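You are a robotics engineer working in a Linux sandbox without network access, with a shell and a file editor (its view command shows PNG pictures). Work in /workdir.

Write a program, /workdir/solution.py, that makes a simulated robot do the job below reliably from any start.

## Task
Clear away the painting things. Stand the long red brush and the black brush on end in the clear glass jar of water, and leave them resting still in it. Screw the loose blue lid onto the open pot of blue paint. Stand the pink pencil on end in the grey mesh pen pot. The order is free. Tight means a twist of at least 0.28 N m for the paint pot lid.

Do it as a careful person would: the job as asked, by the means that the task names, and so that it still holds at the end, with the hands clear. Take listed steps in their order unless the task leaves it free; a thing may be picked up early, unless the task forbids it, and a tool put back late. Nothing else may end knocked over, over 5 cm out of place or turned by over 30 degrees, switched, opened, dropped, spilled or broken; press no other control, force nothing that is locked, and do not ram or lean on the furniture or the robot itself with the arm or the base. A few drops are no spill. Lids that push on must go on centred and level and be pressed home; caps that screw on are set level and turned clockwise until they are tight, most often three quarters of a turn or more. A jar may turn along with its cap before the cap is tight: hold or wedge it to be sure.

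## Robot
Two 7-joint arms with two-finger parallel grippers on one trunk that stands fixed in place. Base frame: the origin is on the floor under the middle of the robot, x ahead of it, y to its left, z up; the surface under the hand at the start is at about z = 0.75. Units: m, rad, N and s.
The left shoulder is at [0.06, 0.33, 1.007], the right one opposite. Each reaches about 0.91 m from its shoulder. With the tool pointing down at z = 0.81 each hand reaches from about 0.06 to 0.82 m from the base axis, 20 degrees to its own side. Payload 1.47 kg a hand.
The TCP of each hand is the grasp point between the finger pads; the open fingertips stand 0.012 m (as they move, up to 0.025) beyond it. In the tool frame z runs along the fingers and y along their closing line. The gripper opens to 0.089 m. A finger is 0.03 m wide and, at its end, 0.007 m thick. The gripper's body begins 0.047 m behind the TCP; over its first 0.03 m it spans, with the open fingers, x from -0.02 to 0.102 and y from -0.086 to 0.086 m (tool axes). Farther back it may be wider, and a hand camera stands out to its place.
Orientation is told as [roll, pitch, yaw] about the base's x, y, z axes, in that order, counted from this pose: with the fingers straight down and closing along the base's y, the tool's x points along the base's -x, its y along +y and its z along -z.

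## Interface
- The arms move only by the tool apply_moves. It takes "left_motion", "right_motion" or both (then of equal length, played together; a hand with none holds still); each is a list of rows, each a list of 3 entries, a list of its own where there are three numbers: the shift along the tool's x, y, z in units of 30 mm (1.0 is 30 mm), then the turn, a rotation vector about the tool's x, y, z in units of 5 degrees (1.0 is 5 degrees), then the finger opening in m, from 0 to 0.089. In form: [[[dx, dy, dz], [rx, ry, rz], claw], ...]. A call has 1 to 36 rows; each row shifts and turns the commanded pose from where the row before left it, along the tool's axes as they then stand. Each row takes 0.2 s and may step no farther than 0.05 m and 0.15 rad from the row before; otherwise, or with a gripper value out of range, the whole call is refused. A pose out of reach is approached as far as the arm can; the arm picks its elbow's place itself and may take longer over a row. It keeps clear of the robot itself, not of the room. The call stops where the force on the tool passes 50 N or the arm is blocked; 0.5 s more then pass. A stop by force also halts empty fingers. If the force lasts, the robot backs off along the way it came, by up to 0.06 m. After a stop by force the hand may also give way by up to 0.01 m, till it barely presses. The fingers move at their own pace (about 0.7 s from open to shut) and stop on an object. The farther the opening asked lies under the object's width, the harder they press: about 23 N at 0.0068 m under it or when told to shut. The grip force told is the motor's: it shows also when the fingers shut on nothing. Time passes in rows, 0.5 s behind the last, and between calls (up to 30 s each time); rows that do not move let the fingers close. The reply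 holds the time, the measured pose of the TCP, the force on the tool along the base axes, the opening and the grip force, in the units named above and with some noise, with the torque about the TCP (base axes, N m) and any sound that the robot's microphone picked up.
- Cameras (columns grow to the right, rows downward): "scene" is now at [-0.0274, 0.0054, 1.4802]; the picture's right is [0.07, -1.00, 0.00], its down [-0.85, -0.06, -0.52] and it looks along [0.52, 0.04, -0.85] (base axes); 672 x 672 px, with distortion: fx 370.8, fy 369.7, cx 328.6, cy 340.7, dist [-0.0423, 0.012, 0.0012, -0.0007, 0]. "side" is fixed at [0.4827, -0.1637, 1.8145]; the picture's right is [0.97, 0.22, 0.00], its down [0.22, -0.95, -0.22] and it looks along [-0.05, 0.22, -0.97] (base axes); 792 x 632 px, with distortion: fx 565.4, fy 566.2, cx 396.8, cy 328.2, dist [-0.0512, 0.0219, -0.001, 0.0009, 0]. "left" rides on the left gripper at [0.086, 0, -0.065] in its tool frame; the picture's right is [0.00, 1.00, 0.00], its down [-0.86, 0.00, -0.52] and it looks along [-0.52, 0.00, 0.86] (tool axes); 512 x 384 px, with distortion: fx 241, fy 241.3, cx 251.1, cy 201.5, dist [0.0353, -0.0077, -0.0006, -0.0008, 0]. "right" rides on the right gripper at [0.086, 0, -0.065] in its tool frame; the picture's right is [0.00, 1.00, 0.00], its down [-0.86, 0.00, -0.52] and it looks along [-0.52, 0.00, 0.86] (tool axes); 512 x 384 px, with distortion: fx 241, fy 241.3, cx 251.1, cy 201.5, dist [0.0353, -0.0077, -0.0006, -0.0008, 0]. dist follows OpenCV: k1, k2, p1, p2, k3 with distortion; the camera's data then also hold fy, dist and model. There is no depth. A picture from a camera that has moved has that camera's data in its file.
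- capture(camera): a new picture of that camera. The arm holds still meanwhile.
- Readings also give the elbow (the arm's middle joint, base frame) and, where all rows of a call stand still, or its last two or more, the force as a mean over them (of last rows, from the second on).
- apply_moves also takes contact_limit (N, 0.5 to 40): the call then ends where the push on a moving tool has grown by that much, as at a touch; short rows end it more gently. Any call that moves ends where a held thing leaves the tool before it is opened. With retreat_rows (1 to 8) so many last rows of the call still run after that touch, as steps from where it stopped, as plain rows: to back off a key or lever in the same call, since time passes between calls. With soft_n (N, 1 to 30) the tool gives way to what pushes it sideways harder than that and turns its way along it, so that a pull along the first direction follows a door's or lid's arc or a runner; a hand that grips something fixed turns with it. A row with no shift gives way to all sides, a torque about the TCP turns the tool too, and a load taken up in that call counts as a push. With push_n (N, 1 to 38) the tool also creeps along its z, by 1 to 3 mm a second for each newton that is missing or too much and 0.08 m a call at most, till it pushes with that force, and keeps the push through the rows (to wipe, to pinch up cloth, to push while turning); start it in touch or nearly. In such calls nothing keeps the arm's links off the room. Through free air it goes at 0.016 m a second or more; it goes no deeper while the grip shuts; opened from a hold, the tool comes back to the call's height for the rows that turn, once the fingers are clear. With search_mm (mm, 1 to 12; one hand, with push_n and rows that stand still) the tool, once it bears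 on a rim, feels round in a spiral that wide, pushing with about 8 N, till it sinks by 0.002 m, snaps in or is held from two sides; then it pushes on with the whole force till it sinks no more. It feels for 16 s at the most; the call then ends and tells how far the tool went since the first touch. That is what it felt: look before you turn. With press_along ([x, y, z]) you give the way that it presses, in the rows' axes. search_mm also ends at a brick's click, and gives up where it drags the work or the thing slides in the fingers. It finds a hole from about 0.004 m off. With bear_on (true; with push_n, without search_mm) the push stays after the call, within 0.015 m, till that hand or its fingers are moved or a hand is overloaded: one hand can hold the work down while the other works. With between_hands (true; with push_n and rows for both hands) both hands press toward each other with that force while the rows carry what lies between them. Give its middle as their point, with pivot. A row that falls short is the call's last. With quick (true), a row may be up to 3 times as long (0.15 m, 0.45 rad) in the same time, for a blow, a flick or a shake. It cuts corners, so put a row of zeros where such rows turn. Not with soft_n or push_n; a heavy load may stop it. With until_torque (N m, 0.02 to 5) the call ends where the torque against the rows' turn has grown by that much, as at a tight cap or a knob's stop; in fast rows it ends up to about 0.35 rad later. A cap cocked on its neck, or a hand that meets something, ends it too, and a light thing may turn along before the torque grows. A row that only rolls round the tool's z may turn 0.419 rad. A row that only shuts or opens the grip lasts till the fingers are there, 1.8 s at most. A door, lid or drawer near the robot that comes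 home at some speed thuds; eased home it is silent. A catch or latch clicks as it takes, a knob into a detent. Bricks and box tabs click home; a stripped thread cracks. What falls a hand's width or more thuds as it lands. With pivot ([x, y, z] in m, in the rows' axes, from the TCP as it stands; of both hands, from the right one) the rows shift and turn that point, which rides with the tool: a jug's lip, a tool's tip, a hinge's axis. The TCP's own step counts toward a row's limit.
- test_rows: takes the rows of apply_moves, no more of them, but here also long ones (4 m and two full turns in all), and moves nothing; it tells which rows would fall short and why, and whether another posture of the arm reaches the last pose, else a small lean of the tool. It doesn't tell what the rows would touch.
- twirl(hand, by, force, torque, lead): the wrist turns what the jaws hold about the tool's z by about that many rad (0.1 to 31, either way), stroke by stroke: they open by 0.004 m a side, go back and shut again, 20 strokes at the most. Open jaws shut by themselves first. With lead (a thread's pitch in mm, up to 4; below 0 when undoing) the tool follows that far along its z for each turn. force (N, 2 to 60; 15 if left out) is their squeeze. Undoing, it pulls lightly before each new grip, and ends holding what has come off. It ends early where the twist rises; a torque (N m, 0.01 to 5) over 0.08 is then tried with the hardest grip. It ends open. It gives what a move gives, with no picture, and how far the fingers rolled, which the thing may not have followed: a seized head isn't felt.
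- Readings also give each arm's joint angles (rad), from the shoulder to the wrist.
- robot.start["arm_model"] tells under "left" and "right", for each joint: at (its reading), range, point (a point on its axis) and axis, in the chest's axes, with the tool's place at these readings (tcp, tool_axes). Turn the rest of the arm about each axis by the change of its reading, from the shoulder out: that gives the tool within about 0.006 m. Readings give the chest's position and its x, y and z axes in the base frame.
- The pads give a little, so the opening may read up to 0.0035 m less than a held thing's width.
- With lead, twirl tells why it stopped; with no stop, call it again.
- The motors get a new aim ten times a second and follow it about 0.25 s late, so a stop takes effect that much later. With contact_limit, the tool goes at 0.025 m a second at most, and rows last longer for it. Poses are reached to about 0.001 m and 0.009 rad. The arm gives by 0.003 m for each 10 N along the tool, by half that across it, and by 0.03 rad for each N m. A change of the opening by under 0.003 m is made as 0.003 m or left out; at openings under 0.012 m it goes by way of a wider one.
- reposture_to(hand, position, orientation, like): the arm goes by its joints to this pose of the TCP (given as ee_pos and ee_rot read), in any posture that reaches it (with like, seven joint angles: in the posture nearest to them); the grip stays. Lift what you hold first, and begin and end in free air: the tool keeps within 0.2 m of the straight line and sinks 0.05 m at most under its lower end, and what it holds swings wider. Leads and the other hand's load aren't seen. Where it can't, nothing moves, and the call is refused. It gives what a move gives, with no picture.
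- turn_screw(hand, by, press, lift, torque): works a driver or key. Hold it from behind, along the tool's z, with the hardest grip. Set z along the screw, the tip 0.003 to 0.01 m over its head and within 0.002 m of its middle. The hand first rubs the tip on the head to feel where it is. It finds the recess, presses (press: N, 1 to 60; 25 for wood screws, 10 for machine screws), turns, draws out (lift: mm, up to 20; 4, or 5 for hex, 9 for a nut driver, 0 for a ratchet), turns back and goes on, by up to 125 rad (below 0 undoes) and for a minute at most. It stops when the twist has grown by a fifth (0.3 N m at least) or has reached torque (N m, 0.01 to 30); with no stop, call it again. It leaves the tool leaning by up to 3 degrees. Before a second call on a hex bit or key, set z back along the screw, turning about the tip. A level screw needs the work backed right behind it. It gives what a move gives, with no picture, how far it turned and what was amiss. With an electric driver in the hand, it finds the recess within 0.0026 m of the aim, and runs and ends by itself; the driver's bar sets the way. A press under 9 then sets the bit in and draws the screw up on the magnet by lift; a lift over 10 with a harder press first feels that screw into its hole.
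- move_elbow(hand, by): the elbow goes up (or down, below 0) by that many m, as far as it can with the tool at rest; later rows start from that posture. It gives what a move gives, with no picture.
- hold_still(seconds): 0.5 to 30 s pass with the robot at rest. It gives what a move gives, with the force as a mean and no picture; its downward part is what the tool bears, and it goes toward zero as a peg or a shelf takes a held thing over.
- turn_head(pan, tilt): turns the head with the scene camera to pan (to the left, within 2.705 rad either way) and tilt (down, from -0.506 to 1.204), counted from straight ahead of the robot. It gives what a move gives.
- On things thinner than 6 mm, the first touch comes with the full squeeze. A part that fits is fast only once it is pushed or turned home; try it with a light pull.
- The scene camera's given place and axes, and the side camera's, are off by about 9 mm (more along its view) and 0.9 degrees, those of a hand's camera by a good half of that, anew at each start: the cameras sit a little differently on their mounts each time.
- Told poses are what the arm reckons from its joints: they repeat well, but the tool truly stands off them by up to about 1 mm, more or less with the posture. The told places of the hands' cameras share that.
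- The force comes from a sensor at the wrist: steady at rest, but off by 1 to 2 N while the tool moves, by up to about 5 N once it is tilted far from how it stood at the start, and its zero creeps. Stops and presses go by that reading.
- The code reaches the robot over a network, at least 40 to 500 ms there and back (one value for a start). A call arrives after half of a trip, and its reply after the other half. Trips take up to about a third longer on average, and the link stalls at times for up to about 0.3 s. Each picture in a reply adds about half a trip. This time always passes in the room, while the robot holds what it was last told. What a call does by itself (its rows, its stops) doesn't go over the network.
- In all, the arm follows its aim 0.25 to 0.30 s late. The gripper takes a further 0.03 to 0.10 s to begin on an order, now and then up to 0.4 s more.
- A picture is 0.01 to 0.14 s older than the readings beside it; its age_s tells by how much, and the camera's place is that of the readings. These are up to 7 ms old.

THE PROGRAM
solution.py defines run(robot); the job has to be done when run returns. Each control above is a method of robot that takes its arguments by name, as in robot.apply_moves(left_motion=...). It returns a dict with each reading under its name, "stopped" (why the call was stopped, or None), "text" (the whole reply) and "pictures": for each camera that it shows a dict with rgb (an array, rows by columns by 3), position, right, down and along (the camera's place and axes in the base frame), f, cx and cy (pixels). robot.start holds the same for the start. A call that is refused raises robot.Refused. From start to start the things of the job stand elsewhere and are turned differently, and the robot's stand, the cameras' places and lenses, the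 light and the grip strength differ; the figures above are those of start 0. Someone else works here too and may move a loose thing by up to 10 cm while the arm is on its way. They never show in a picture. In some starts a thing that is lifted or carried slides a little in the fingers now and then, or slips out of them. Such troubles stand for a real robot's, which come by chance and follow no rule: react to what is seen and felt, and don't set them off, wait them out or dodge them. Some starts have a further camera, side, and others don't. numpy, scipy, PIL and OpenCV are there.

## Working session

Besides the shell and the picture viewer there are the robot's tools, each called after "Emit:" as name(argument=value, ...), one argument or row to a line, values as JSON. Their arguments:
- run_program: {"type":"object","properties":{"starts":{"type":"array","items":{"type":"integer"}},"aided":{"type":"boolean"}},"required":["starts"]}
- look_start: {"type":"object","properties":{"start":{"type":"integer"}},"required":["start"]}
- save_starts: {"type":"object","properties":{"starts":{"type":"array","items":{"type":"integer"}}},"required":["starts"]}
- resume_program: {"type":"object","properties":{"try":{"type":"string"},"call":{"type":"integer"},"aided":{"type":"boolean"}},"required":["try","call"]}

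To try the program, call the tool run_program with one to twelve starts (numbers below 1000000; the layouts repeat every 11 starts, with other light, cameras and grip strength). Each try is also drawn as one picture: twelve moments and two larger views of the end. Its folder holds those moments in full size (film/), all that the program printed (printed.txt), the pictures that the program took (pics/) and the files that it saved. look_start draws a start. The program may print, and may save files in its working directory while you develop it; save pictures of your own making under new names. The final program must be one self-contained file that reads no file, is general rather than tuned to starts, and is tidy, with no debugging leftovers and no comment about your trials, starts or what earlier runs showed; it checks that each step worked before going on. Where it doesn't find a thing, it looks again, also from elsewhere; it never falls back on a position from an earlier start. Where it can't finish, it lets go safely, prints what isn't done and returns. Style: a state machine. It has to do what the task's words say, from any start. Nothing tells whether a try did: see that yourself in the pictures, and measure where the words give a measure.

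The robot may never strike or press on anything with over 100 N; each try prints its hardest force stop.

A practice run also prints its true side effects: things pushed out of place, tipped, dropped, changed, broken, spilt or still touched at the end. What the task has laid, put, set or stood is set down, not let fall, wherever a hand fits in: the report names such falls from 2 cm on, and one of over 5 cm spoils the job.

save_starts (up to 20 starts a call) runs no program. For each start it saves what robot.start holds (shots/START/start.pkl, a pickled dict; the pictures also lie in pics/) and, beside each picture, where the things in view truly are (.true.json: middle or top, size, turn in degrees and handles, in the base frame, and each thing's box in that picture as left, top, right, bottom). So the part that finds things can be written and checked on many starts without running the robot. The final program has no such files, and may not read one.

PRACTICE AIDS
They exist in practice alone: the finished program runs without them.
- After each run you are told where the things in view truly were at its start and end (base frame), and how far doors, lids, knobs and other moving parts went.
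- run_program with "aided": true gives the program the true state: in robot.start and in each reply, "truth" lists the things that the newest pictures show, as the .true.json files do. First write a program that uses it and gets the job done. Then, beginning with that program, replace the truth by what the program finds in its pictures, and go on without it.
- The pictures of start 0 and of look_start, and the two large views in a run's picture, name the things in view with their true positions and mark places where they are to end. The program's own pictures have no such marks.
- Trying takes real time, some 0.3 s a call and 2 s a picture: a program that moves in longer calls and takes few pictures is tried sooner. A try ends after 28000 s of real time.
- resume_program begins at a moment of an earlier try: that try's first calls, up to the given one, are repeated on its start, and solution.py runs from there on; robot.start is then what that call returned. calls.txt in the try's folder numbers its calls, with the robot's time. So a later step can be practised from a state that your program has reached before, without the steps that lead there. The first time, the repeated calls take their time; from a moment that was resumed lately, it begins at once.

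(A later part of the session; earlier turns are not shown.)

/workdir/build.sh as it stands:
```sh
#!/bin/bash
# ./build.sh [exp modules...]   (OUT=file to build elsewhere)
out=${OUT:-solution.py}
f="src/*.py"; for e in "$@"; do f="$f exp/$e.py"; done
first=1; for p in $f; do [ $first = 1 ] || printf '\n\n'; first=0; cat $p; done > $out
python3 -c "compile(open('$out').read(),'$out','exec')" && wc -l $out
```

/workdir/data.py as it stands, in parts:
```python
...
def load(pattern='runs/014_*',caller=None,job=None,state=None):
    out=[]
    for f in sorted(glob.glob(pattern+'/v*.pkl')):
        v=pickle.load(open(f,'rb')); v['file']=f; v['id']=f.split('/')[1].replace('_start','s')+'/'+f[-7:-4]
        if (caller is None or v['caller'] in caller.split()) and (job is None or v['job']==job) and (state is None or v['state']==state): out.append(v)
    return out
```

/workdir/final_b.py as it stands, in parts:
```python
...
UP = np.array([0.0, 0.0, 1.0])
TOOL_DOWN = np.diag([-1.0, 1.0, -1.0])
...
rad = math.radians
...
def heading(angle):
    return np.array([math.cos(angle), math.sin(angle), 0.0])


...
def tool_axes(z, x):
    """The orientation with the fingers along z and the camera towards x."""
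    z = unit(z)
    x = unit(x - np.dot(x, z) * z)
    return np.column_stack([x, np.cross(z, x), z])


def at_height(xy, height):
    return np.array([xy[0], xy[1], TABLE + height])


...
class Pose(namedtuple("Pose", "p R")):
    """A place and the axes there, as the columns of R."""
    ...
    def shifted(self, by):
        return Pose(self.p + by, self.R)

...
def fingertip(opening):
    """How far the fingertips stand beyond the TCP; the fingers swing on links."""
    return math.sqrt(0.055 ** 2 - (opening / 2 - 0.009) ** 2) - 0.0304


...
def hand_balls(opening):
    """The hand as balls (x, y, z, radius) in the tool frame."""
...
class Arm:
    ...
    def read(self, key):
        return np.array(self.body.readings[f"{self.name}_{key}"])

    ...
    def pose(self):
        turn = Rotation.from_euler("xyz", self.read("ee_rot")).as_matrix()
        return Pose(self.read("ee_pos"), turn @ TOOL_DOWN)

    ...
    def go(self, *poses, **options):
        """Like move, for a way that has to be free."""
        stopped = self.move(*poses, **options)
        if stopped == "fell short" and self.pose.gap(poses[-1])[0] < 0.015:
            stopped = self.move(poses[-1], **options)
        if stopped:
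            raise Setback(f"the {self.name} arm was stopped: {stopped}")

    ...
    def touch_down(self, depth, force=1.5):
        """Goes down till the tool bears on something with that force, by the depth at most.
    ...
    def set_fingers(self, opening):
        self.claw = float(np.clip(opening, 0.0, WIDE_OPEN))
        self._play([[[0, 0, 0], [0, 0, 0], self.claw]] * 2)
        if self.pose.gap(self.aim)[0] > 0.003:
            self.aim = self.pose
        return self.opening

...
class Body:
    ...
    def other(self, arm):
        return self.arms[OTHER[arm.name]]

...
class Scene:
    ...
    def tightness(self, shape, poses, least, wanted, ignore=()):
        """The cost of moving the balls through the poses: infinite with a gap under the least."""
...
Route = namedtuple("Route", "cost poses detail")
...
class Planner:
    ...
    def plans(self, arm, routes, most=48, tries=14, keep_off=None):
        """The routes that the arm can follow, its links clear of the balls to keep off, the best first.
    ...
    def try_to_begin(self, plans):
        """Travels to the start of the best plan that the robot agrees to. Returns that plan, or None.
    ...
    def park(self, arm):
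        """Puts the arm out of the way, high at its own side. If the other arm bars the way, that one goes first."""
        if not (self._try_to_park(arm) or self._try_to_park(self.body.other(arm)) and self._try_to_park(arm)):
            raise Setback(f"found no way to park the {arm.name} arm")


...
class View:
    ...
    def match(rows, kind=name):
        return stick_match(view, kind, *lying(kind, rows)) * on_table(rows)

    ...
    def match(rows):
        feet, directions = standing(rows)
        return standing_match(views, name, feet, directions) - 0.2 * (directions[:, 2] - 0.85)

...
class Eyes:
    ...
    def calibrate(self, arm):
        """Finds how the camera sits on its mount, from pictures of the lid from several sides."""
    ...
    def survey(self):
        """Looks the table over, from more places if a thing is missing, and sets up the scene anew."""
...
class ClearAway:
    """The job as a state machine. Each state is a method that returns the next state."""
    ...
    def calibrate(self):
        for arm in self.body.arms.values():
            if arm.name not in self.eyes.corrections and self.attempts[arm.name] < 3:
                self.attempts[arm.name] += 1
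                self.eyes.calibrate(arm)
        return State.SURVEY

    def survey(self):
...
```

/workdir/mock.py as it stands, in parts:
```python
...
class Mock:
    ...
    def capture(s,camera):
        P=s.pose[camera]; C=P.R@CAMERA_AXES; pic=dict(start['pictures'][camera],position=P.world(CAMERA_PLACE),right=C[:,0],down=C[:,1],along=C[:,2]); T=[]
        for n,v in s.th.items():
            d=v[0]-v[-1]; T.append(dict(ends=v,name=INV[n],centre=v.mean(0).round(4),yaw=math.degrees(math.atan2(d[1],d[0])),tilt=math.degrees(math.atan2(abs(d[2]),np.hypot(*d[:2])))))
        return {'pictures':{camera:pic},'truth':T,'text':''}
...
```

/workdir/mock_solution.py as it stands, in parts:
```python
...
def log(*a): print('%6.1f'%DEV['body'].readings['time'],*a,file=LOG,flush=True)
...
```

```bash
cd /workdir && cat src/60_eyes.py; cat src/50_finding.py
```

```text
# ------------------------------------------------------------------------------ looking

SURVEY_SPOTS = ((0.55, 0.28), (0.56, 0.04), (0.56, -0.08), (0.53, -0.33))
MORE_SURVEY_SPOTS = ((0.47, 0.44), (0.66, 0.20), (0.45, 0.10), (0.45, -0.16), (0.66, -0.22), (0.47, -0.48))
CALIBRATION_POSES = (
    (0, 0.000, 0.000, 0.155), (45, 0.055, 0.070, 0.155), (90, 0.000, 0.000, 0.270),
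    (135, 0.055, -0.070, 0.155), (180, 0.000, 0.000, 0.155),
)
SAFE_HEIGHT = 0.14


class Eyes:
    """Takes pictures with the hands' cameras and keeps the scene up to date from them."""

    def __init__(self, body, scene, planner):
        self.body, self.scene, self.planner = body, scene, planner
        self.corrections = {}

    def take(self, arm):
        picture = self.body.robot.capture(camera=arm.name)["pictures"][arm.name]
        own = place_balls(hand_balls(round(arm.opening, 3)), *arm.pose)[:-CAMERA_BALLS]
        other = self.body.other(arm)
        others = other.balls()[:None if other.load is None else -len(other.load.balls)]
        return View(picture, self.corrections.get(arm.name, np.zeros(6)), np.vstack([own, others]))

    def look_down(self, arm, spot, height=0.39):
        self.planner.park(self.body.other(arm))
        routes = [Route(0.02 * lean, [viewpoint(at_height(spot, 0), height, rad(90 - lean), math.pi, roll)], None)
                  for lean in (0, 12, 26) for roll in around(45)]
        self.planner.begin(self.planner.plans(arm, routes), "look down at the table")
        return self.take(arm)

    def look_across(self, arm, vessel, stick, across, keep_off, tried):
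        """A view of the vessel and the stick over it, from a place not yet tried. None if no place is in reach."""
        kind, xy = ROUNDS[vessel], self.scene.rounds[vessel]
        points = np.vstack([ring(at_height(xy, FACES[vessel].height), kind.radius, 6),
                            stick.point(np.linspace(0.0, 0.095, 6))])
        in_the_way = np.vstack([self.body.other(arm).balls()[:LINK_BALLS + len(hand_balls(0.0))],
                                self.scene.balls((vessel,))])
        routes = []
        for distance, elevation, azimuth, roll in itertools.product(
                (0.26, 0.33, 0.4, 0.48, 0.55), (38, 50), around(15), around(90)):
            pose = viewpoint(at_height(xy, kind.height + 0.01), distance, rad(elevation), azimuth, roll)
            hand = place_balls(hand_balls(WIDE_OPEN), *pose)
            if self.scene.clearance(hand) < 0.03 or gap_between(hand, keep_off) < 0.04:
                continue
            cost = 8 * np.mean(unseen(pose, points, np.vstack([in_the_way, hand[:-CAMERA_BALLS]])))
            cost += 4 * sum(np.linalg.norm(pose.world(CAMERA_PLACE) - place) < 0.12 for place in tried)
            cost += 2.5 * (1.0 - abs(heading(azimuth) @ across)) + 4 * distance + 0.015 * elevation
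            routes.append(Route(cost, [pose], None))
        plans = self.planner.plans(arm, routes, most=120, tries=8, keep_off=keep_off)
        return self.planner.try_to_begin(plans) and self.take(arm)

    def calibrate(self, arm):
        """Finds how the camera sits on its mount, from pictures of the lid from several sides."""
        spots = [spot for spot in SURVEY_SPOTS + MORE_SURVEY_SPOTS if spot[1] * arm.side > -0.1]
        for spot in sorted(spots, key=lambda spot: abs(spot[1])):
            lid = find_round(self.look_down(arm, spot), "lid")
            if lid:
                break
        else:
            raise Setback("the lid is nowhere to be seen")
        target, routes = at_height(lid.place, 0.0), []
        inward = unit(np.cross(UP, (arm.kinematics.shoulder - target) * (1, 1, 0)))
        for lean, first in itertools.product(np.radians([0, 18, 36]), around(15)):
            poses = []
            for turn, *offset in CALIBRATION_POSES:
                R = rotation(lean * inward) @ tool_axes(-UP, heading(first - rad(turn)))
                pose = Pose(target - R @ offset, R)
                height = lowest(place_balls(hand_balls(WIDE_OPEN), *pose)) - TABLE
                poses.append(pose.backed(max(0.0, SAFE_HEIGHT - height) / math.cos(lean)))
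            routes.append(Route(2 * lean, poses, None))
        plan = self.planner.begin(self.planner.plans(arm, routes, most=72), "look at the lid")
        views = []
        for pose in plan.route.poses:
            arm.go(pose)
            views.append(self.take(arm))
        correction = fit_mount(views, lid.place)
        if correction is None:
            raise Setback("the pictures of the lid do not agree")
        self.corrections[arm.name] = correction

    def survey(self):
        """Looks the table over, from more places if a thing is missing, and sets up the scene anew."""
        views, rounds, sticks = [], {}, {}
        for spots in (SURVEY_SPOTS, None, MORE_SURVEY_SPOTS):
            if spots is None:
                spots = [rounds[name] for name in {STICKS[name].vessel for name in STICKS if name not in sticks}
                         if name in rounds]
            views += [self.look_down(self.body.arms["left" if spot[1] > 0 else "right"], spot) for spot in spots]
            rounds = read_rounds(views, self.scene.rounds)
            sticks = {name: seen.place for name in STICKS if (seen := read_stick(views, name, rounds))}
            if len(sticks) == len(STICKS) and len(rounds) + ("closed pot" in rounds) == 4:
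                break
        self.scene.rounds, self.scene.sticks = rounds, sticks
        self.scene.clutter = Clutter(views, self.scene)

    def refresh(self, view, needed=None):
        """Follows the loose things in view to where they are now. Returns whether the needed one is seen."""
        found = False
        for name, xy in self.scene.rounds.items():
            seen = find_round(view, name, xy, 0.48 if name == needed else 0.7)
            if seen and (name == needed or np.linalg.norm(seen.place - xy) > 0.01):
                self.scene.move_round(name, seen.place)
                found |= name == needed
        for name, stick in self.scene.sticks.items():
            seen = not stick.stands and find_lying(view, name, stick, 0.42 if name == needed else 0.62)
            if seen and lies_free(seen.place, self.scene.rounds):
                self.scene.sticks[name] = seen.place
                found |= name == needed
        return found

    def locate(self, view, name):
        if not self.refresh(view, name):
            raise Setback(f"the {name} is not where it was")
# ---------------------------------------------------------------------------- searching

FARTHEST_MOVE = 0.13


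def best(sightings):
    return max(filter(None, sightings), key=lambda seen: seen.score, default=None)


def climb(score, starts, steps, rounds):
    """Pattern search from each start (a row of numbers), in shrinking steps. Returns the scores and the rows."""
    moves = np.array(list(itertools.product(*[(0, -step, step) if step else (0,) for step in steps])))
    for k in range(rounds):
        trials = starts[:, None] + moves * 0.7 ** k
        scores = score(trials.reshape(-1, len(steps))).reshape(len(starts), -1)
        starts = trials[np.arange(len(starts)), scores.argmax(axis=1)]
    return scores.max(axis=1), starts


def best_few(scores, rows, apart, count):
    """The rows with the best scores that lie apart from each other."""
    chosen = []
    while len(chosen) < count and len(rows):
        chosen.append(rows[scores.argmax()])
        others = np.any(np.abs(rows - chosen[-1]) > apart, axis=1)
        scores, rows = scores[others], rows[others]
    return np.array(chosen)


# ------------------------------------------------------------------ finding round things

# A face is a level disc at a height. Its near edge shows a skirt lower, and is not always a sharp one.
Face = namedtuple("Face", "colour radius height skirt sharp_all_round")
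FACES = {
    "jar": Face("water", 0.0300, 0.045, 0.002, True),
    "pen pot": Face("grey", 0.0412, 0.010, 0.006, True),
    "open pot": Face("paint", 0.0239, 0.039, 0.006, False),
    "closed pot": Face("paint", 0.0238, 0.0533, 0.020, False),
    "lid": Face("paint", 0.0238, 0.0113, 0.0094, True),
}
LID_IN_FINGERS = FACES["lid"]._replace(radius=0.0236, skirt=0.011)
LID_IN_FINGERS_ON_POT = FACES["closed pot"]._replace(radius=0.0232)
SPOKES = ring(np.zeros(3), 1.0, 48)
MOUNT_SPREAD = np.array([0.002] * 3 + [0.003] * 3)
Rim = namedtuple("Rim", "offsets edges normals")
Fit = namedtuple("Fit", "score place rim")
Disc = namedtuple("Disc", "centre tilt")


def outline(view, face, centres, spokes):
    """The outline of a face round the middles of its top, and which of its points are on the near side."""
    points = centres[..., None, :] + face.radius * spokes
    near = np.sum(spokes * (view.camera.p - points), axis=-1) > 0
    return points - near[..., None] * face.skirt * UP, near


def face_contrast(view, face, centres, gap):
    """How well the face stands out at each of the centres, measured a gap inside and outside of its outline."""
    points, _ = outline(view, face, centres, SPOKES[::2])
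    pixels = view.project(points)
    step = gap / face.radius * (pixels - pixels.mean(axis=-2, keepdims=True))
    coloured, image = view.tints[face.colour]
    falls = np.tanh(sample(image, pixels - step) - sample(image, pixels + step))
    return np.mean(view.shows(points, pixels) * sample(coloured, pixels - step) * falls, axis=-1)


def find_edges(image, pixels, normals, reach):
    """The outermost steep fall of the image along each normal: where it is and how deep."""
    steps = np.arange(-reach - 2.5, reach + 2.6, 0.5)
    profile = sample(image, pixels[:, None] + steps[:, None] * normals[:, None])
    falls, steps = profile[:, :-2] - profile[:, 2:], steps[1:-1]
    inner = falls[:, 4:-4]
    steep = (inner >= 0.5 * inner.max(axis=1, keepdims=True)) & (inner >= falls[:, 3:-5])
    peaks = len(steps) - 5 - steep[:, ::-1].argmax(axis=1)
    window = np.abs(np.arange(len(steps)) - peaks[:, None]) <= 4
    weights = np.maximum(falls - 0.3 * falls[np.arange(len(falls)), peaks][:, None], 1e-9) * window
    return pixels + normals * (weights @ steps / weights.sum(axis=1))[:, None], np.sum(falls * window, axis=1) / 2


def rim_misses(view, rim, centre):
    return np.sum((view.project(centre + rim.offsets) - rim.edges) * rim.normals, axis=1)


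def fit_face(view, face, centre, free=np.eye(3)[:2], in_hand=False):
    """Fits the face's outline to the picture's edges by moving it in the free directions.

    Returns the share of the outline that fits, the middle of the face's top and the edges found."""
    coloured, image = view.tints[face.colour]
    for reach in (5, 3, 2):
        points, near = outline(view, face, centre, SPOKES)
        pixels = view.project(points)
        normals = unit(view.project(points + 0.001 * np.cross(UP, SPOKES)) - pixels)[:, ::-1] * (-1, 1)
        edges, falls = find_edges(image, pixels, normals, reach)
        if face.colour == "paint":
            edges[near], falls[near] = find_edges(view.shaded_paint, pixels[near], normals[near], reach)
        wanted = ~near | face.sharp_all_round
        shown = wanted & (view.shows(points, pixels) | in_hand)
        good = shown & (falls > (0.2 if in_hand else 0.4)) & (sample(coloured, edges - 2.5 * normals) > 0.3)
        rim = Rim((points - centre)[good], edges[good], normals[good])
        if good.sum() < 10:
            return Fit(0.0, centre, rim)
        fit = least_squares(lambda by: rim_misses(view, rim, centre + by @ free), np.zeros(len(free)),
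                            x_scale=0.001, loss="cauchy", f_scale=0.5)
        centre = centre + fit.x @ free
    fitting = np.abs(fit.fun) < (0.8 if face.colour == "paint" else 1.2)
    return Fit(fitting.sum() / max(shown.sum(), 0.85 * wanted.sum()), centre, rim)


def evenness(view, centre):
    """About 1 on the lid, either side up, and much less on the open pot, whose clear neck breaks the blue."""
    blue = sample(view.saturation, view.project(centre + np.linspace(0.013, 0.0205, 8)[:, None, None] * SPOKES))
    return np.percentile(blue.min(axis=0) / np.maximum(blue.max(axis=0), 0.05), 40)


def is_hollow(view, centre):
    """Whether the lid lies open side up: then its rim is lighter than the wall inside, most of the way round."""
    rings = view.project(centre + np.linspace(0.0225, 0.016, 10)[:, None, None] * SPOKES)
    light = sample(view.shades[..., 0], rings) * SHADE_SPREAD[0]
    return np.median(light[:2].mean(axis=0) - light[3:].min(axis=0)) > 0.25


def is_right_blue(view, name, centre):
    """Tells the lid, the open pot and the closed pot apart, by their heights and their tops."""
    height = fit_face(view, FACES[name], centre, np.eye(3)).place[2]
    if abs(height - centre[2]) > 0.003 + 0.03 * np.linalg.norm(view.camera.p - centre):
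        return False
    return evenness(view, centre) < 0.8 if name == "open pot" else evenness(view, centre) > 0.64


def find_round(view, name, near=None, least=0.55):
    """The best sighting of the round thing, if need be not far from where it was, or None."""
    face = FACES[name]
    spots = view.spots(cv2.blur(view.tints[face.colour].mask.astype(np.float32), (15, 15)) > 0.2, face.height)
    if near is not None:
        spots = spots[np.linalg.norm(spots[:, :2] - near, axis=1) < FARTHEST_MOVE]
    if not len(spots):
        return None
    spots = best_few(face_contrast(view, face, spots, 0.006), spots, 0.02, 5)
    if near is not None:
        spots = np.vstack([spots, at_height(near, face.height)])
    contrasts, spots = climb(lambda trials: face_contrast(view, face, trials, 0.003), spots, (0.003, 0.003, 0), 5)
    fits = [fit_face(view, face, spot) for spot in spots[contrasts > 0.15]]
    return best(Sighting(fit.score, fit.place[:2]) for fit in fits
                if fit.score > least and (face.colour != "paint" or is_right_blue(view, name, fit.place)))


def fit_lid(view, guess, face):
    """The middle of the lid's top and the lid's tilt, seen from close by. None if it is not near the guess."""
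    starts = guess + np.array(list(itertools.product((-0.008, 0.0, 0.008), repeat=3)))
    _, starts = climb(lambda trials: face_contrast(view, face, trials, 0.003), starts, (0.002,) * 3, 4)
    starts = np.vstack([guess, best_few(face_contrast(view, face, starts, 0.0015), starts, 0.003, 3)])
    fit = best(fit_face(view, face, start, np.eye(3), in_hand=True) for start in starts)
    if fit.score < 0.55 or np.linalg.norm(fit.place - guess) > 0.02:
        return None

    def misses(trial):
        tilted = fit.rim._replace(offsets=fit.rim.offsets @ rotation([*trial[3:], 0]).T)
        return np.append(rim_misses(view, tilted, trial[:3]), trial[3:] / rad(3))

    tilted = least_squares(misses, [*fit.place, 0, 0], x_scale=[0.001] * 3 + [0.02] * 2, loss="cauchy", f_scale=0.5).x
    return Disc(fit.place + (ROUNDS["lid"].height - FACES["lid"].height) * UP, np.linalg.norm(tilted[3:]))


def fit_mount(views, lid):
    """How the camera sits off its told place, from views of the lid. None if they do not agree."""
    face, rims = FACES["lid"], []
    for view in views:
        spots = view.spots(view.tints["paint"].mask, face.height)
        spots = spots[np.linalg.norm(spots[:, :2] - lid, axis=1) < 0.04]
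        if not len(spots):
            return None
        fit = fit_face(view, face, spots[face_contrast(view, face, spots, 0.004).argmax()], np.eye(3))
        if fit.score < 0.7:
            return None
        rims.append(fit.rim)

    def misses(trial):
        for view in views:
            view.camera = corrected(view.told, trial[:6])
        top = at_height(trial[6:], face.height)
        return np.concatenate([*(rim_misses(view, rim, top) for view, rim in zip(views, rims)),
                               trial[:6] / MOUNT_SPREAD])

    fit = least_squares(misses, [0] * 6 + [*lid], x_scale=[*MOUNT_SPREAD, 0.004, 0.004], loss="soft_l1")
    return fit.x[:6] if np.std(fit.fun) < 1.0 else None
```

```bash
cd /workdir && python3 - <<'EOF'
import glob,re,collections
import numpy as np
M=[];P=[]
for f in sorted(glob.glob('runs/02[2-5]_start*/log.txt'))+glob.glob('runs/029*/log.txt'):
    st=None; arm=None; out=collections.defaultdict(list); mount={}
    for l in open(f):
        m=re.match(r'\s*[\d.]+ ([A-Z_]+) ',l)
        if m: st=m.group(1)
        m=re.search(r'plan (?:reach_for|calibrate) (\w+)',l)
        if m: arm=m.group(1)
        m=re.search(r'fit_mount \[(.*?)\] \[(.*?)\]',l)
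        if m: mount[arm]=[float(x) for x in (m.group(1)+' '+m.group(2)).split()]; M.append(mount[arm])
        m=re.search(r'touch sank ([\d.]+)',l)
        if m and st in('TAKE_STICK','SHIFT_STICK'): out[arm].append(14-float(m.group(1)))
    for a,v in out.items():
        if a in mount: P.append([np.median(v),*mount[a]])
M=np.array(M);P=np.array(P)
np.set_printoptions(precision=2,suppress=True,linewidth=150)
print(M.mean(0),M.std(0),np.abs(M).max(0)); print(np.corrcoef(P.T)[0]); print(P[np.argsort(P[:,0])][[0,1,2,3,-6,-5,-4,-3,-2,-1]])
EOF
cat > exp/probe.py <<'EOF'
def run(robot):
    np.set_printoptions(precision=2, suppress=True, linewidth=160)
    m=ClearAway(robot)
    for arm in m.body.arms.values():
        arm.set_fingers(0.02)
        for xy in [(0.42,0.12*arm.side+0.0),(0.42,0.3*arm.side)]:
            p=Pose(at_height(xy,fingertip(0.02)),TOOL_DOWN)
            arm.go(p.shifted(0.2*UP),p.shifted(0.014*UP))
            r=arm.touch_down(0.02)
            print(arm.name,xy,'%.1f'%(1e3*(arm.pose.p[2]-p.p[2])),arm.opening,arm.read('contact_force'))
            robot.capture(camera=arm.name)
            arm.go(p.shifted(0.25*UP))
EOF
./build.sh probe
```

```text
[-0.03 -0.03  0.14 -0.06  0.05  0.07] [3.39 3.1  5.17 0.32 0.26 0.23] [ 8.8  10.4  14.1   0.76  0.79  0.71]
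[ 1.    0.05  0.04  0.2  -0.11  0.07 -0.1 ]
[[-0.2   2.3   2.3   9.7   0.12  0.03  0.3 ]
 [-0.2   1.5  -0.1   4.7   0.38  0.07  0.01]
 [-0.1  -6.6  -7.1  -4.5  -0.2  -0.13  0.18]
 [ 0.    0.5  -5.7   2.4  -0.02 -0.1   0.36]
 [ 1.4  -0.6   3.5  14.1  -0.5  -0.18  0.25]
 [ 1.45 -2.5   4.1  -2.3  -0.38 -0.02  0.02]
 [ 1.5  -3.1  -0.5   3.9   0.22  0.15 -0.42]
 [ 1.6  -6.4  -0.6  -3.   -0.01  0.71 -0.33]
 [ 1.95  0.9  -3.6   5.3   0.63 -0.04  0.1 ]
 [ 3.35  1.   -2.1   7.9  -0.53  0.26  0.13]]
2155 solution.py
```

Emit:
run_program(
  starts=[81],
  aided=true,
)

```text
start 81: the program ran to its end; ended at 49 s after 26 calls; force stops 0; side effects: none; picture: runs/030_start81/film.png
truly, at the start (base frame, m): art brush middle [0.595, 0.184, 0.755], turned -14.0 degrees; rinsing jar middle [0.506, -0.05, 0.794], turned -168.0 degrees; paste brush middle [0.641, -0.309, 0.754], turned 35.0 degrees; paint pot middle [0.68, 0.031, 0.775], turned 68.0 degrees; coloured pencil middle [0.724, -0.159, 0.753], turned 3.0 degrees; pen pot middle [0.499, -0.211, 0.799], turned -76.0 degrees; paint pot lid middle [0.55, 0.1, 0.756], turned -90.0 degrees
truly, at the end (base frame, m): art brush middle [0.595, 0.184, 0.755], turned -14.0 degrees; rinsing jar middle [0.506, -0.05, 0.794], turned -168.0 degrees; paste brush middle [0.641, -0.309, 0.754], turned 35.0 degrees; paint pot middle [0.68, 0.031, 0.775], turned 68.0 degrees; coloured pencil middle [0.724, -0.159, 0.753], turned 3.0 degrees; pen pot middle [0.499, -0.211, 0.799], turned -76.0 degrees; paint pot lid middle [0.55, 0.1, 0.756], turned -90.0 degrees; paper swim ring middle [0.735, -0.315, 0.75], its own corners [[0.724, -0.304, 0.75], [0.724, -0.326, 0.75], [0.746, -0.326, 0.75],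 [0.746, -0.304, 0.75]], 100% lying open; paper swim ring middle [0.73, -0.385, 0.75], its own corners [[0.719, -0.374, 0.75], [0.719, -0.396, 0.75], [0.741, -0.396, 0.75], [0.741, -0.375, 0.75]], 100% lying open
left (0.42, np.float64(0.12)) 0.9 0.0197 [1.4 0.3 2.5]
left (0.42, np.float64(0.3)) 0.5 0.0192 [-2.3  1.   4.3]
right (0.42, np.float64(-0.12)) 0.1 0.0197 [-1.  -1.   3.1]
right (0.42, np.float64(-0.3)) 0.5 0.0197 [-1.3 -0.8  2.9]
```

```bash
cd /workdir && cat src/90_machine.py; cat > v/a.py <<'EOF'
import sys,pickle,numpy as np
from PIL import Image
fs=sys.argv[1:]
ims=[Image.fromarray(np.asarray(pickle.load(open(f,'rb'))['picture']['rgb'])) for f in fs]
W=Image.new('RGB',(512*min(3,len(ims)),384*((len(ims)+2)//3)))
for i,im in enumerate(ims): W.paste(im,(512*(i%3),384*(i//3)))
W.save('/workdir/v/a.png')
EOF
python3 v/a.py runs/029_start81/v0{07,24,35,39,42,30}.pkl
```

```text
# ------------------------------------------------------------------------ state machine

JOBS = {
    "lid": "screw the lid tight onto the paint pot",
    "pencil": "stand the pencil in the pen pot",
    "black brush": "stand the black brush in the jar",
    "red brush": "stand the red brush in the jar",
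}
MOST_ATTEMPTS = 9
MOST_SETBACKS = 36
State = enum.Enum("State", """
    CALIBRATE SURVEY CHOOSE
    TAKE_LID TURN_LID_OVER SEAT_LID START_THREAD TIGHTEN
    INSPECT_LID TAKE_LID_OFF SHIFT_POT RETURN_POT
    TAKE_STICK SHIFT_STICK STAND_STICK CHECK_STICK
    RECOVER FINISH LET_GO DONE""")
LAST_RESORT = {State.FINISH: State.LET_GO, State.LET_GO: State.DONE}


class ClearAway:
    """The job as a state machine. Each state is a method that returns the next state."""

    def __init__(self, robot):
        self.robot, self.body, self.scene = robot, Body(robot), Scene()
        self.planner = Planner(self.body, self.scene)
        self.eyes = Eyes(self.body, self.scene, self.planner)
        parts = self.body, self.scene, self.planner, self.eyes
        self.lid, self.sticks = LidWork(*parts), StickWork(*parts)
        self.done, self.attempts, self.setbacks = set(), Counter(), 0
        self.job = self.arm = self.route = self.pot_home = None
        self.threaded = self.just_surveyed = False

    def run(self):
        state = State.CALIBRATE
        while state is not State.DONE:
            try:
                state = getattr(self, state.name.lower())()
            except (Setback, self.robot.Refused, ArithmeticError, LookupError, ValueError, cv2.error) as trouble:
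                print(f"{state.name}: {trouble}")
                self.setbacks += 1
                state = LAST_RESORT.get(state, State.RECOVER if self.setbacks < MOST_SETBACKS else State.FINISH)
        for job, words in JOBS.items():
            print("done:" if job in self.done else "NOT DONE:", words)

    def calibrate(self):
        for arm in self.body.arms.values():
            if arm.name not in self.eyes.corrections and self.attempts[arm.name] < 3:
                self.attempts[arm.name] += 1
                self.eyes.calibrate(arm)
        return State.SURVEY

    def survey(self):
        self.eyes.survey()
        for name in STICKS:
            standing = name in self.scene.sticks and self.scene.sticks[name].stands
            (self.done.add if standing else self.done.discard)(name)
        if "closed pot" not in self.scene.rounds:
            self.done.discard("lid")
            self.threaded = False
        self.just_surveyed = True
        return State.CHOOSE

    def choose(self):
        rounds, sticks = self.scene.rounds, self.scene.sticks
        left = [job for job in JOBS if job not in self.done and self.attempts[job] < MOST_ATTEMPTS]
        just_surveyed, self.just_surveyed = self.just_surveyed, False
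        pot_away = self.pot_home is not None and self.lid.pot_name in rounds
        if pot_away and "lid" not in left and self.attempts["pot"] < 3:
            return State.RETURN_POT
        if not left:
            return State.FINISH if just_surveyed else State.SURVEY
        self.job = min(left, key=lambda job: self.attempts[job] // 3)
        self.planner.variety = 0.3 * min(self.attempts[self.job], 3)
        self.attempts[self.job] += 1
        if self.job == "lid" and "closed pot" in rounds:
            return State.INSPECT_LID
        if self.job == "lid" and "lid" in rounds and "open pot" in rounds:
            return State.TAKE_LID
        if self.job in sticks and STICKS[self.job].vessel in rounds:
            return State.TAKE_STICK
        raise Setback(f"did not find what it takes to {JOBS[self.job]}")

    def take_lid(self):
        seaters = self.lid.seaters(self.scene.rounds["open pot"])
        if not seaters:
            return State.SHIFT_POT
        self.arm, upturned = self.lid.take(seaters)
        return State.TURN_LID_OVER if upturned else State.SEAT_LID

    def turn_lid_over(self):
        self.arm = self.lid.turn_over(self.arm)
        return State.SEAT_LID

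    def seat_lid(self):
        self.route = self.lid.seat(self.arm)
        return State.START_THREAD

    def start_thread(self):
        self.lid.start_thread(self.arm, self.route)
        self.threaded = True
        return State.TIGHTEN

    def tighten(self):
        twist = self.lid.tighten()
        if twist is None:
            return State.SHIFT_POT
        print(f"the lid is tight at a twist of {twist:.2f} N m")
        self.done.add("lid")
        return State.CHOOSE

    def inspect_lid(self):
        self.arm, self.route = self.lid.hover_over_lid_on_pot()
        if self.arm is None:
            return State.TIGHTEN if self.threaded else State.SHIFT_POT
        if not self.lid.sits_right(self.arm):
            return State.TAKE_LID_OFF
        if self.threaded:
            return State.TIGHTEN
        self.lid.grip_on_pot(self.arm, self.route)
        return State.START_THREAD

    def take_lid_off(self):
        self.lid.take_off(self.arm, self.route)
        return State.SURVEY

    def shift_pot(self):
        if self.pot_home is None:
            self.pot_home = self.scene.rounds[self.lid.pot_name]
        self.lid.move_pot(self.lid.roomy_place())
        return State.CHOOSE

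    def return_pot(self):
        self.attempts["pot"] += 1
        if np.linalg.norm(self.scene.rounds[self.lid.pot_name] - self.pot_home) > 0.035:
            self.lid.move_pot(self.pot_home)
        self.pot_home = None
        return State.CHOOSE

    def take_stick(self):
        self.arm = self.sticks.take(self.job)
        return State.STAND_STICK if self.arm else State.SHIFT_STICK

    def shift_stick(self):
        self.sticks.shift(self.job)
        return State.SURVEY

    def stand_stick(self):
        self.sticks.stand(self.arm)
        return State.CHECK_STICK

    def check_stick(self):
        self.sticks.check(self.job)
        self.done.add(self.job)
        return State.CHOOSE

    def recover(self):
        """Gets both hands up and empty, so that the table can be looked over afresh."""
        arms = sorted(self.body.arms.values(), key=lambda arm: (arm.load is not None, -arm.pose.p[2]))
        for arm in arms:
            arm.aim = arm.pose
            if not arm.holds():
                arm.load = None
            self.sticks.withdraw(arm)
        for arm in arms:
            if arm.load:
                self.planner.park(self.body.other(arm))
                self.sticks.lay_down(arm)
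        return State.CALIBRATE

    def finish(self):
        self.recover()
        for arm in self.body.arms.values():
            self.planner.park(arm)
        self.body.rest(2.0)
        return State.DONE

    def let_go(self):
        for arm in self.body.arms.values():
            if arm.load and arm.holds():
                self.sticks.let_go(arm)
        return State.DONE


def run(robot):
    ClearAway(robot).run()
```

View /workdir/v/a.png

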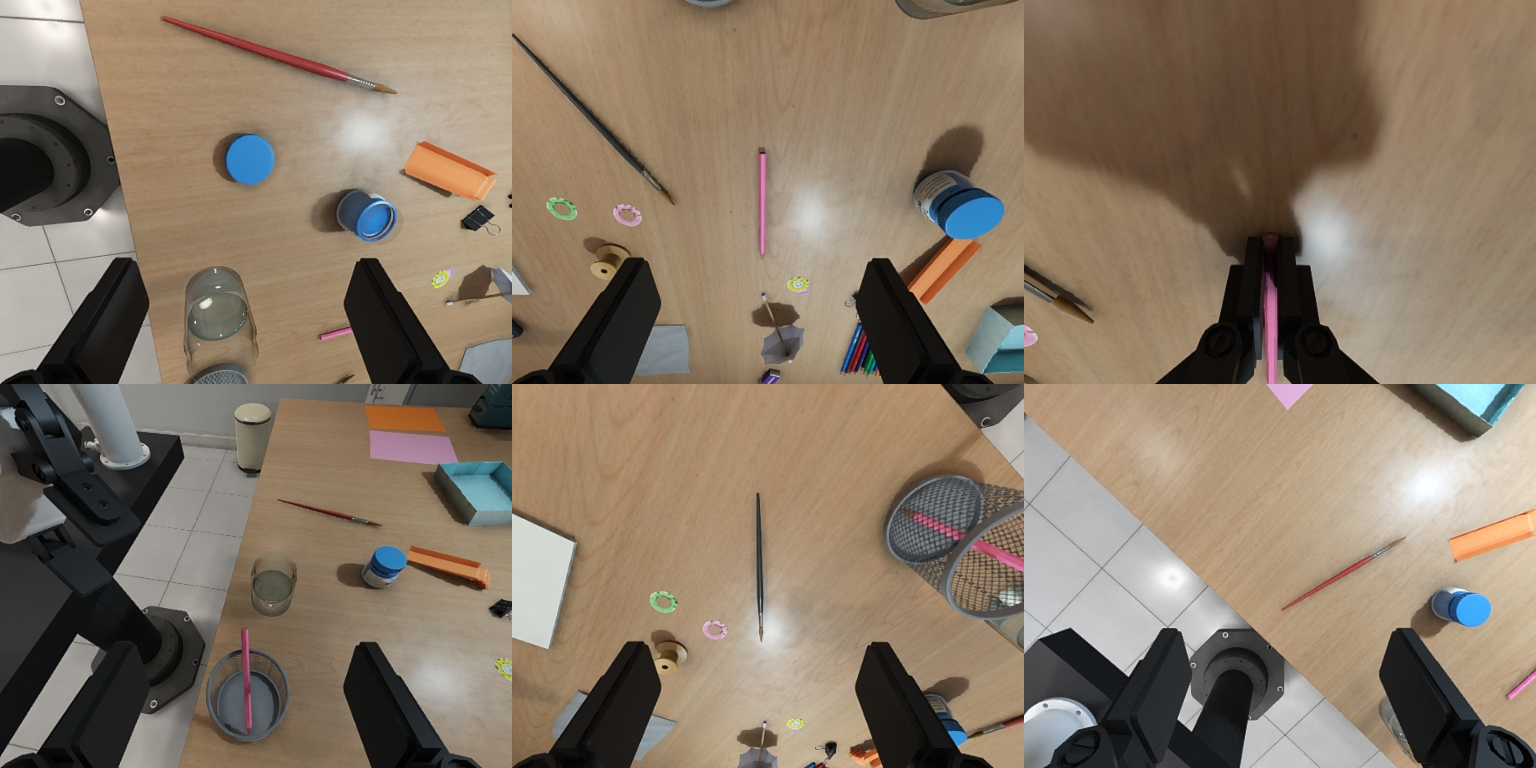

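```bash
cd /workdir && cat > exp/probe.py <<'EOF'
def run(robot):
    np.set_printoptions(precision=2, suppress=True, linewidth=160)
    m=ClearAway(robot); m.calibrate(); m.survey()
    def probe(arm,xy,angle):
        m.planner.park(m.body.other(arm))
        p=Pose(at_height(xy,fingertip(0.02)),tool_axes(-UP,heading(rad(angle))))
        way=[p.shifted(0.15*UP),p.shifted(0.014*UP),p]
        if m.scene.tightness(hand_balls(0.02),way,0.003,0.015,("table",))==math.inf: print('tight',xy,angle); return
        if not m.planner.try_to_begin(m.planner.plans(arm,[Route(0,way,None)])): print('noplan',xy,angle); return
        arm.set_fingers(0.02); arm.go(way[1]); r=arm.touch_down(0.02)
        print(arm.name,xy,angle,'%.1f'%(1e3*(arm.pose.p[2]-p.p[2])),arm.read('contact_force'),arm.posture)
        arm.go(way[0])
    R,L=m.body.arms['right'],m.body.arms['left']
    for xy,a in [((0.66,-0.2),0),((0.66,-0.2),90),((0.66,-0.2),-90),((0.55,-0.42),0),((0.45,-0.42),0),((0.45,-0.42),90),((0.45,0.12),90),((0.45,0.12),-90)]: probe(R,xy,a)
    for xy,a in [((0.66,0.3),0),((0.45,0.3),0),((0.45,0.12),90),((0.66,-0.2),0)]: probe(L,xy,a)
EOF
./build.sh probe
```

```text
2158 solution.py
```

Emit:
run_program(
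  starts=[81],
  aided=true,
)

```text
start 81: the program ran to its end; ended at 213 s after 130 calls; force stops 0; side effects: none; picture: runs/031_start81/film.png
truly, at the start (base frame, m): art brush middle [0.595, 0.184, 0.755], turned -14.0 degrees; rinsing jar middle [0.506, -0.05, 0.794], turned -168.0 degrees; paste brush middle [0.641, -0.309, 0.754], turned 35.0 degrees; paint pot middle [0.68, 0.031, 0.775], turned 68.0 degrees; coloured pencil middle [0.724, -0.159, 0.753], turned 3.0 degrees; pen pot middle [0.499, -0.211, 0.799], turned -76.0 degrees; paint pot lid middle [0.55, 0.1, 0.756], turned -90.0 degrees
truly, at the end (base frame, m): art brush middle [0.595, 0.184, 0.755], turned -14.0 degrees; rinsing jar middle [0.506, -0.05, 0.794], turned -168.0 degrees; paste brush middle [0.641, -0.309, 0.754], turned 35.0 degrees; paint pot middle [0.68, 0.031, 0.775], turned 68.0 degrees; coloured pencil middle [0.724, -0.159, 0.753], turned 3.0 degrees; pen pot middle [0.499, -0.211, 0.799], turned -76.0 degrees; paint pot lid middle [0.55, 0.1, 0.756], turned -90.0 degrees; paper slide middle [0.806, 0.063, 0.761], its own corners [[0.75, 0.108, 0.758], [0.735, 0.073, 0.758], [0.844, 0.032, 0.75], [0.855, 0.057, 0.75]], 75% lying open
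truly, parts that move: black binder clip jaw turns from 0 (shut) to 38 (open) degrees: -0 at the start, -0 to -0 on the way, -0 at the end; black binder clip upper wire turns from 0 (shut) to 160 (open) degrees: -0 at the start, -0 to -0 on the way, -0 at the end; black binder clip lower wire turns from 0 (shut) to 160 (open) degrees: -0 at the start, -0 to -0 on the way, -0 at the end
right (0.66, -0.2) 0 3.5 [-0.2 -0.5  2.1] [ 0.19  0.71  0.02  1.59 -0.02  0.84  0.22]
right (0.66, -0.2) 90 3.5 [-0.3 -1.5  2.3] [ 0.21  0.71  0.    1.59 -0.01  0.84 -1.35]
right (0.66, -0.2) -90 3.8 [-0.1 -0.1  1.9] [ 0.34  0.72 -0.15  1.58  0.14  0.85  1.7 ]
right (0.55, -0.42) 0 3.0 [-0.4 -0.2  2.3] [-0.16  0.39 -0.02  2.13  0.01  0.62 -0.19]
right (0.45, -0.42) 0 2.6 [-0.3  0.4  2.4] [-0.17  0.15 -0.05  2.5   0.01  0.49 -0.23]
right (0.45, -0.42) 90 2.6 [-0.6  0.3  2.5] [-0.04  0.15 -0.18  2.5   0.07  0.49 -1.85]
right (0.45, 0.12) 90 3.4 [ 0.8 -0.7  2.6] [ 0.8   0.66  0.06  1.68 -0.05  0.81 -0.69]
right (0.45, 0.12) -90 3.4 [-0.2 -0.2  2.2] [ 0.78  0.65  0.09  1.69 -0.08  0.8   2.48]
left (0.66, 0.3) 0 0.8 [-0.5  0.   2.2] [ 0.05  0.67 -0.    1.66  0.01  0.81  0.04]
left (0.45, 0.3) 0 0.6 [-0.9  0.4  2.7] [0.06 0.13 0.02 2.54 0.   0.48 0.07]
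left (0.45, 0.12) 90 0.8 [-0.9 -0.4  3.1] [ 0.4   0.26  0.09  2.35 -0.04  0.54  2.1 ]
noplan (0.66, -0.2) 0
```

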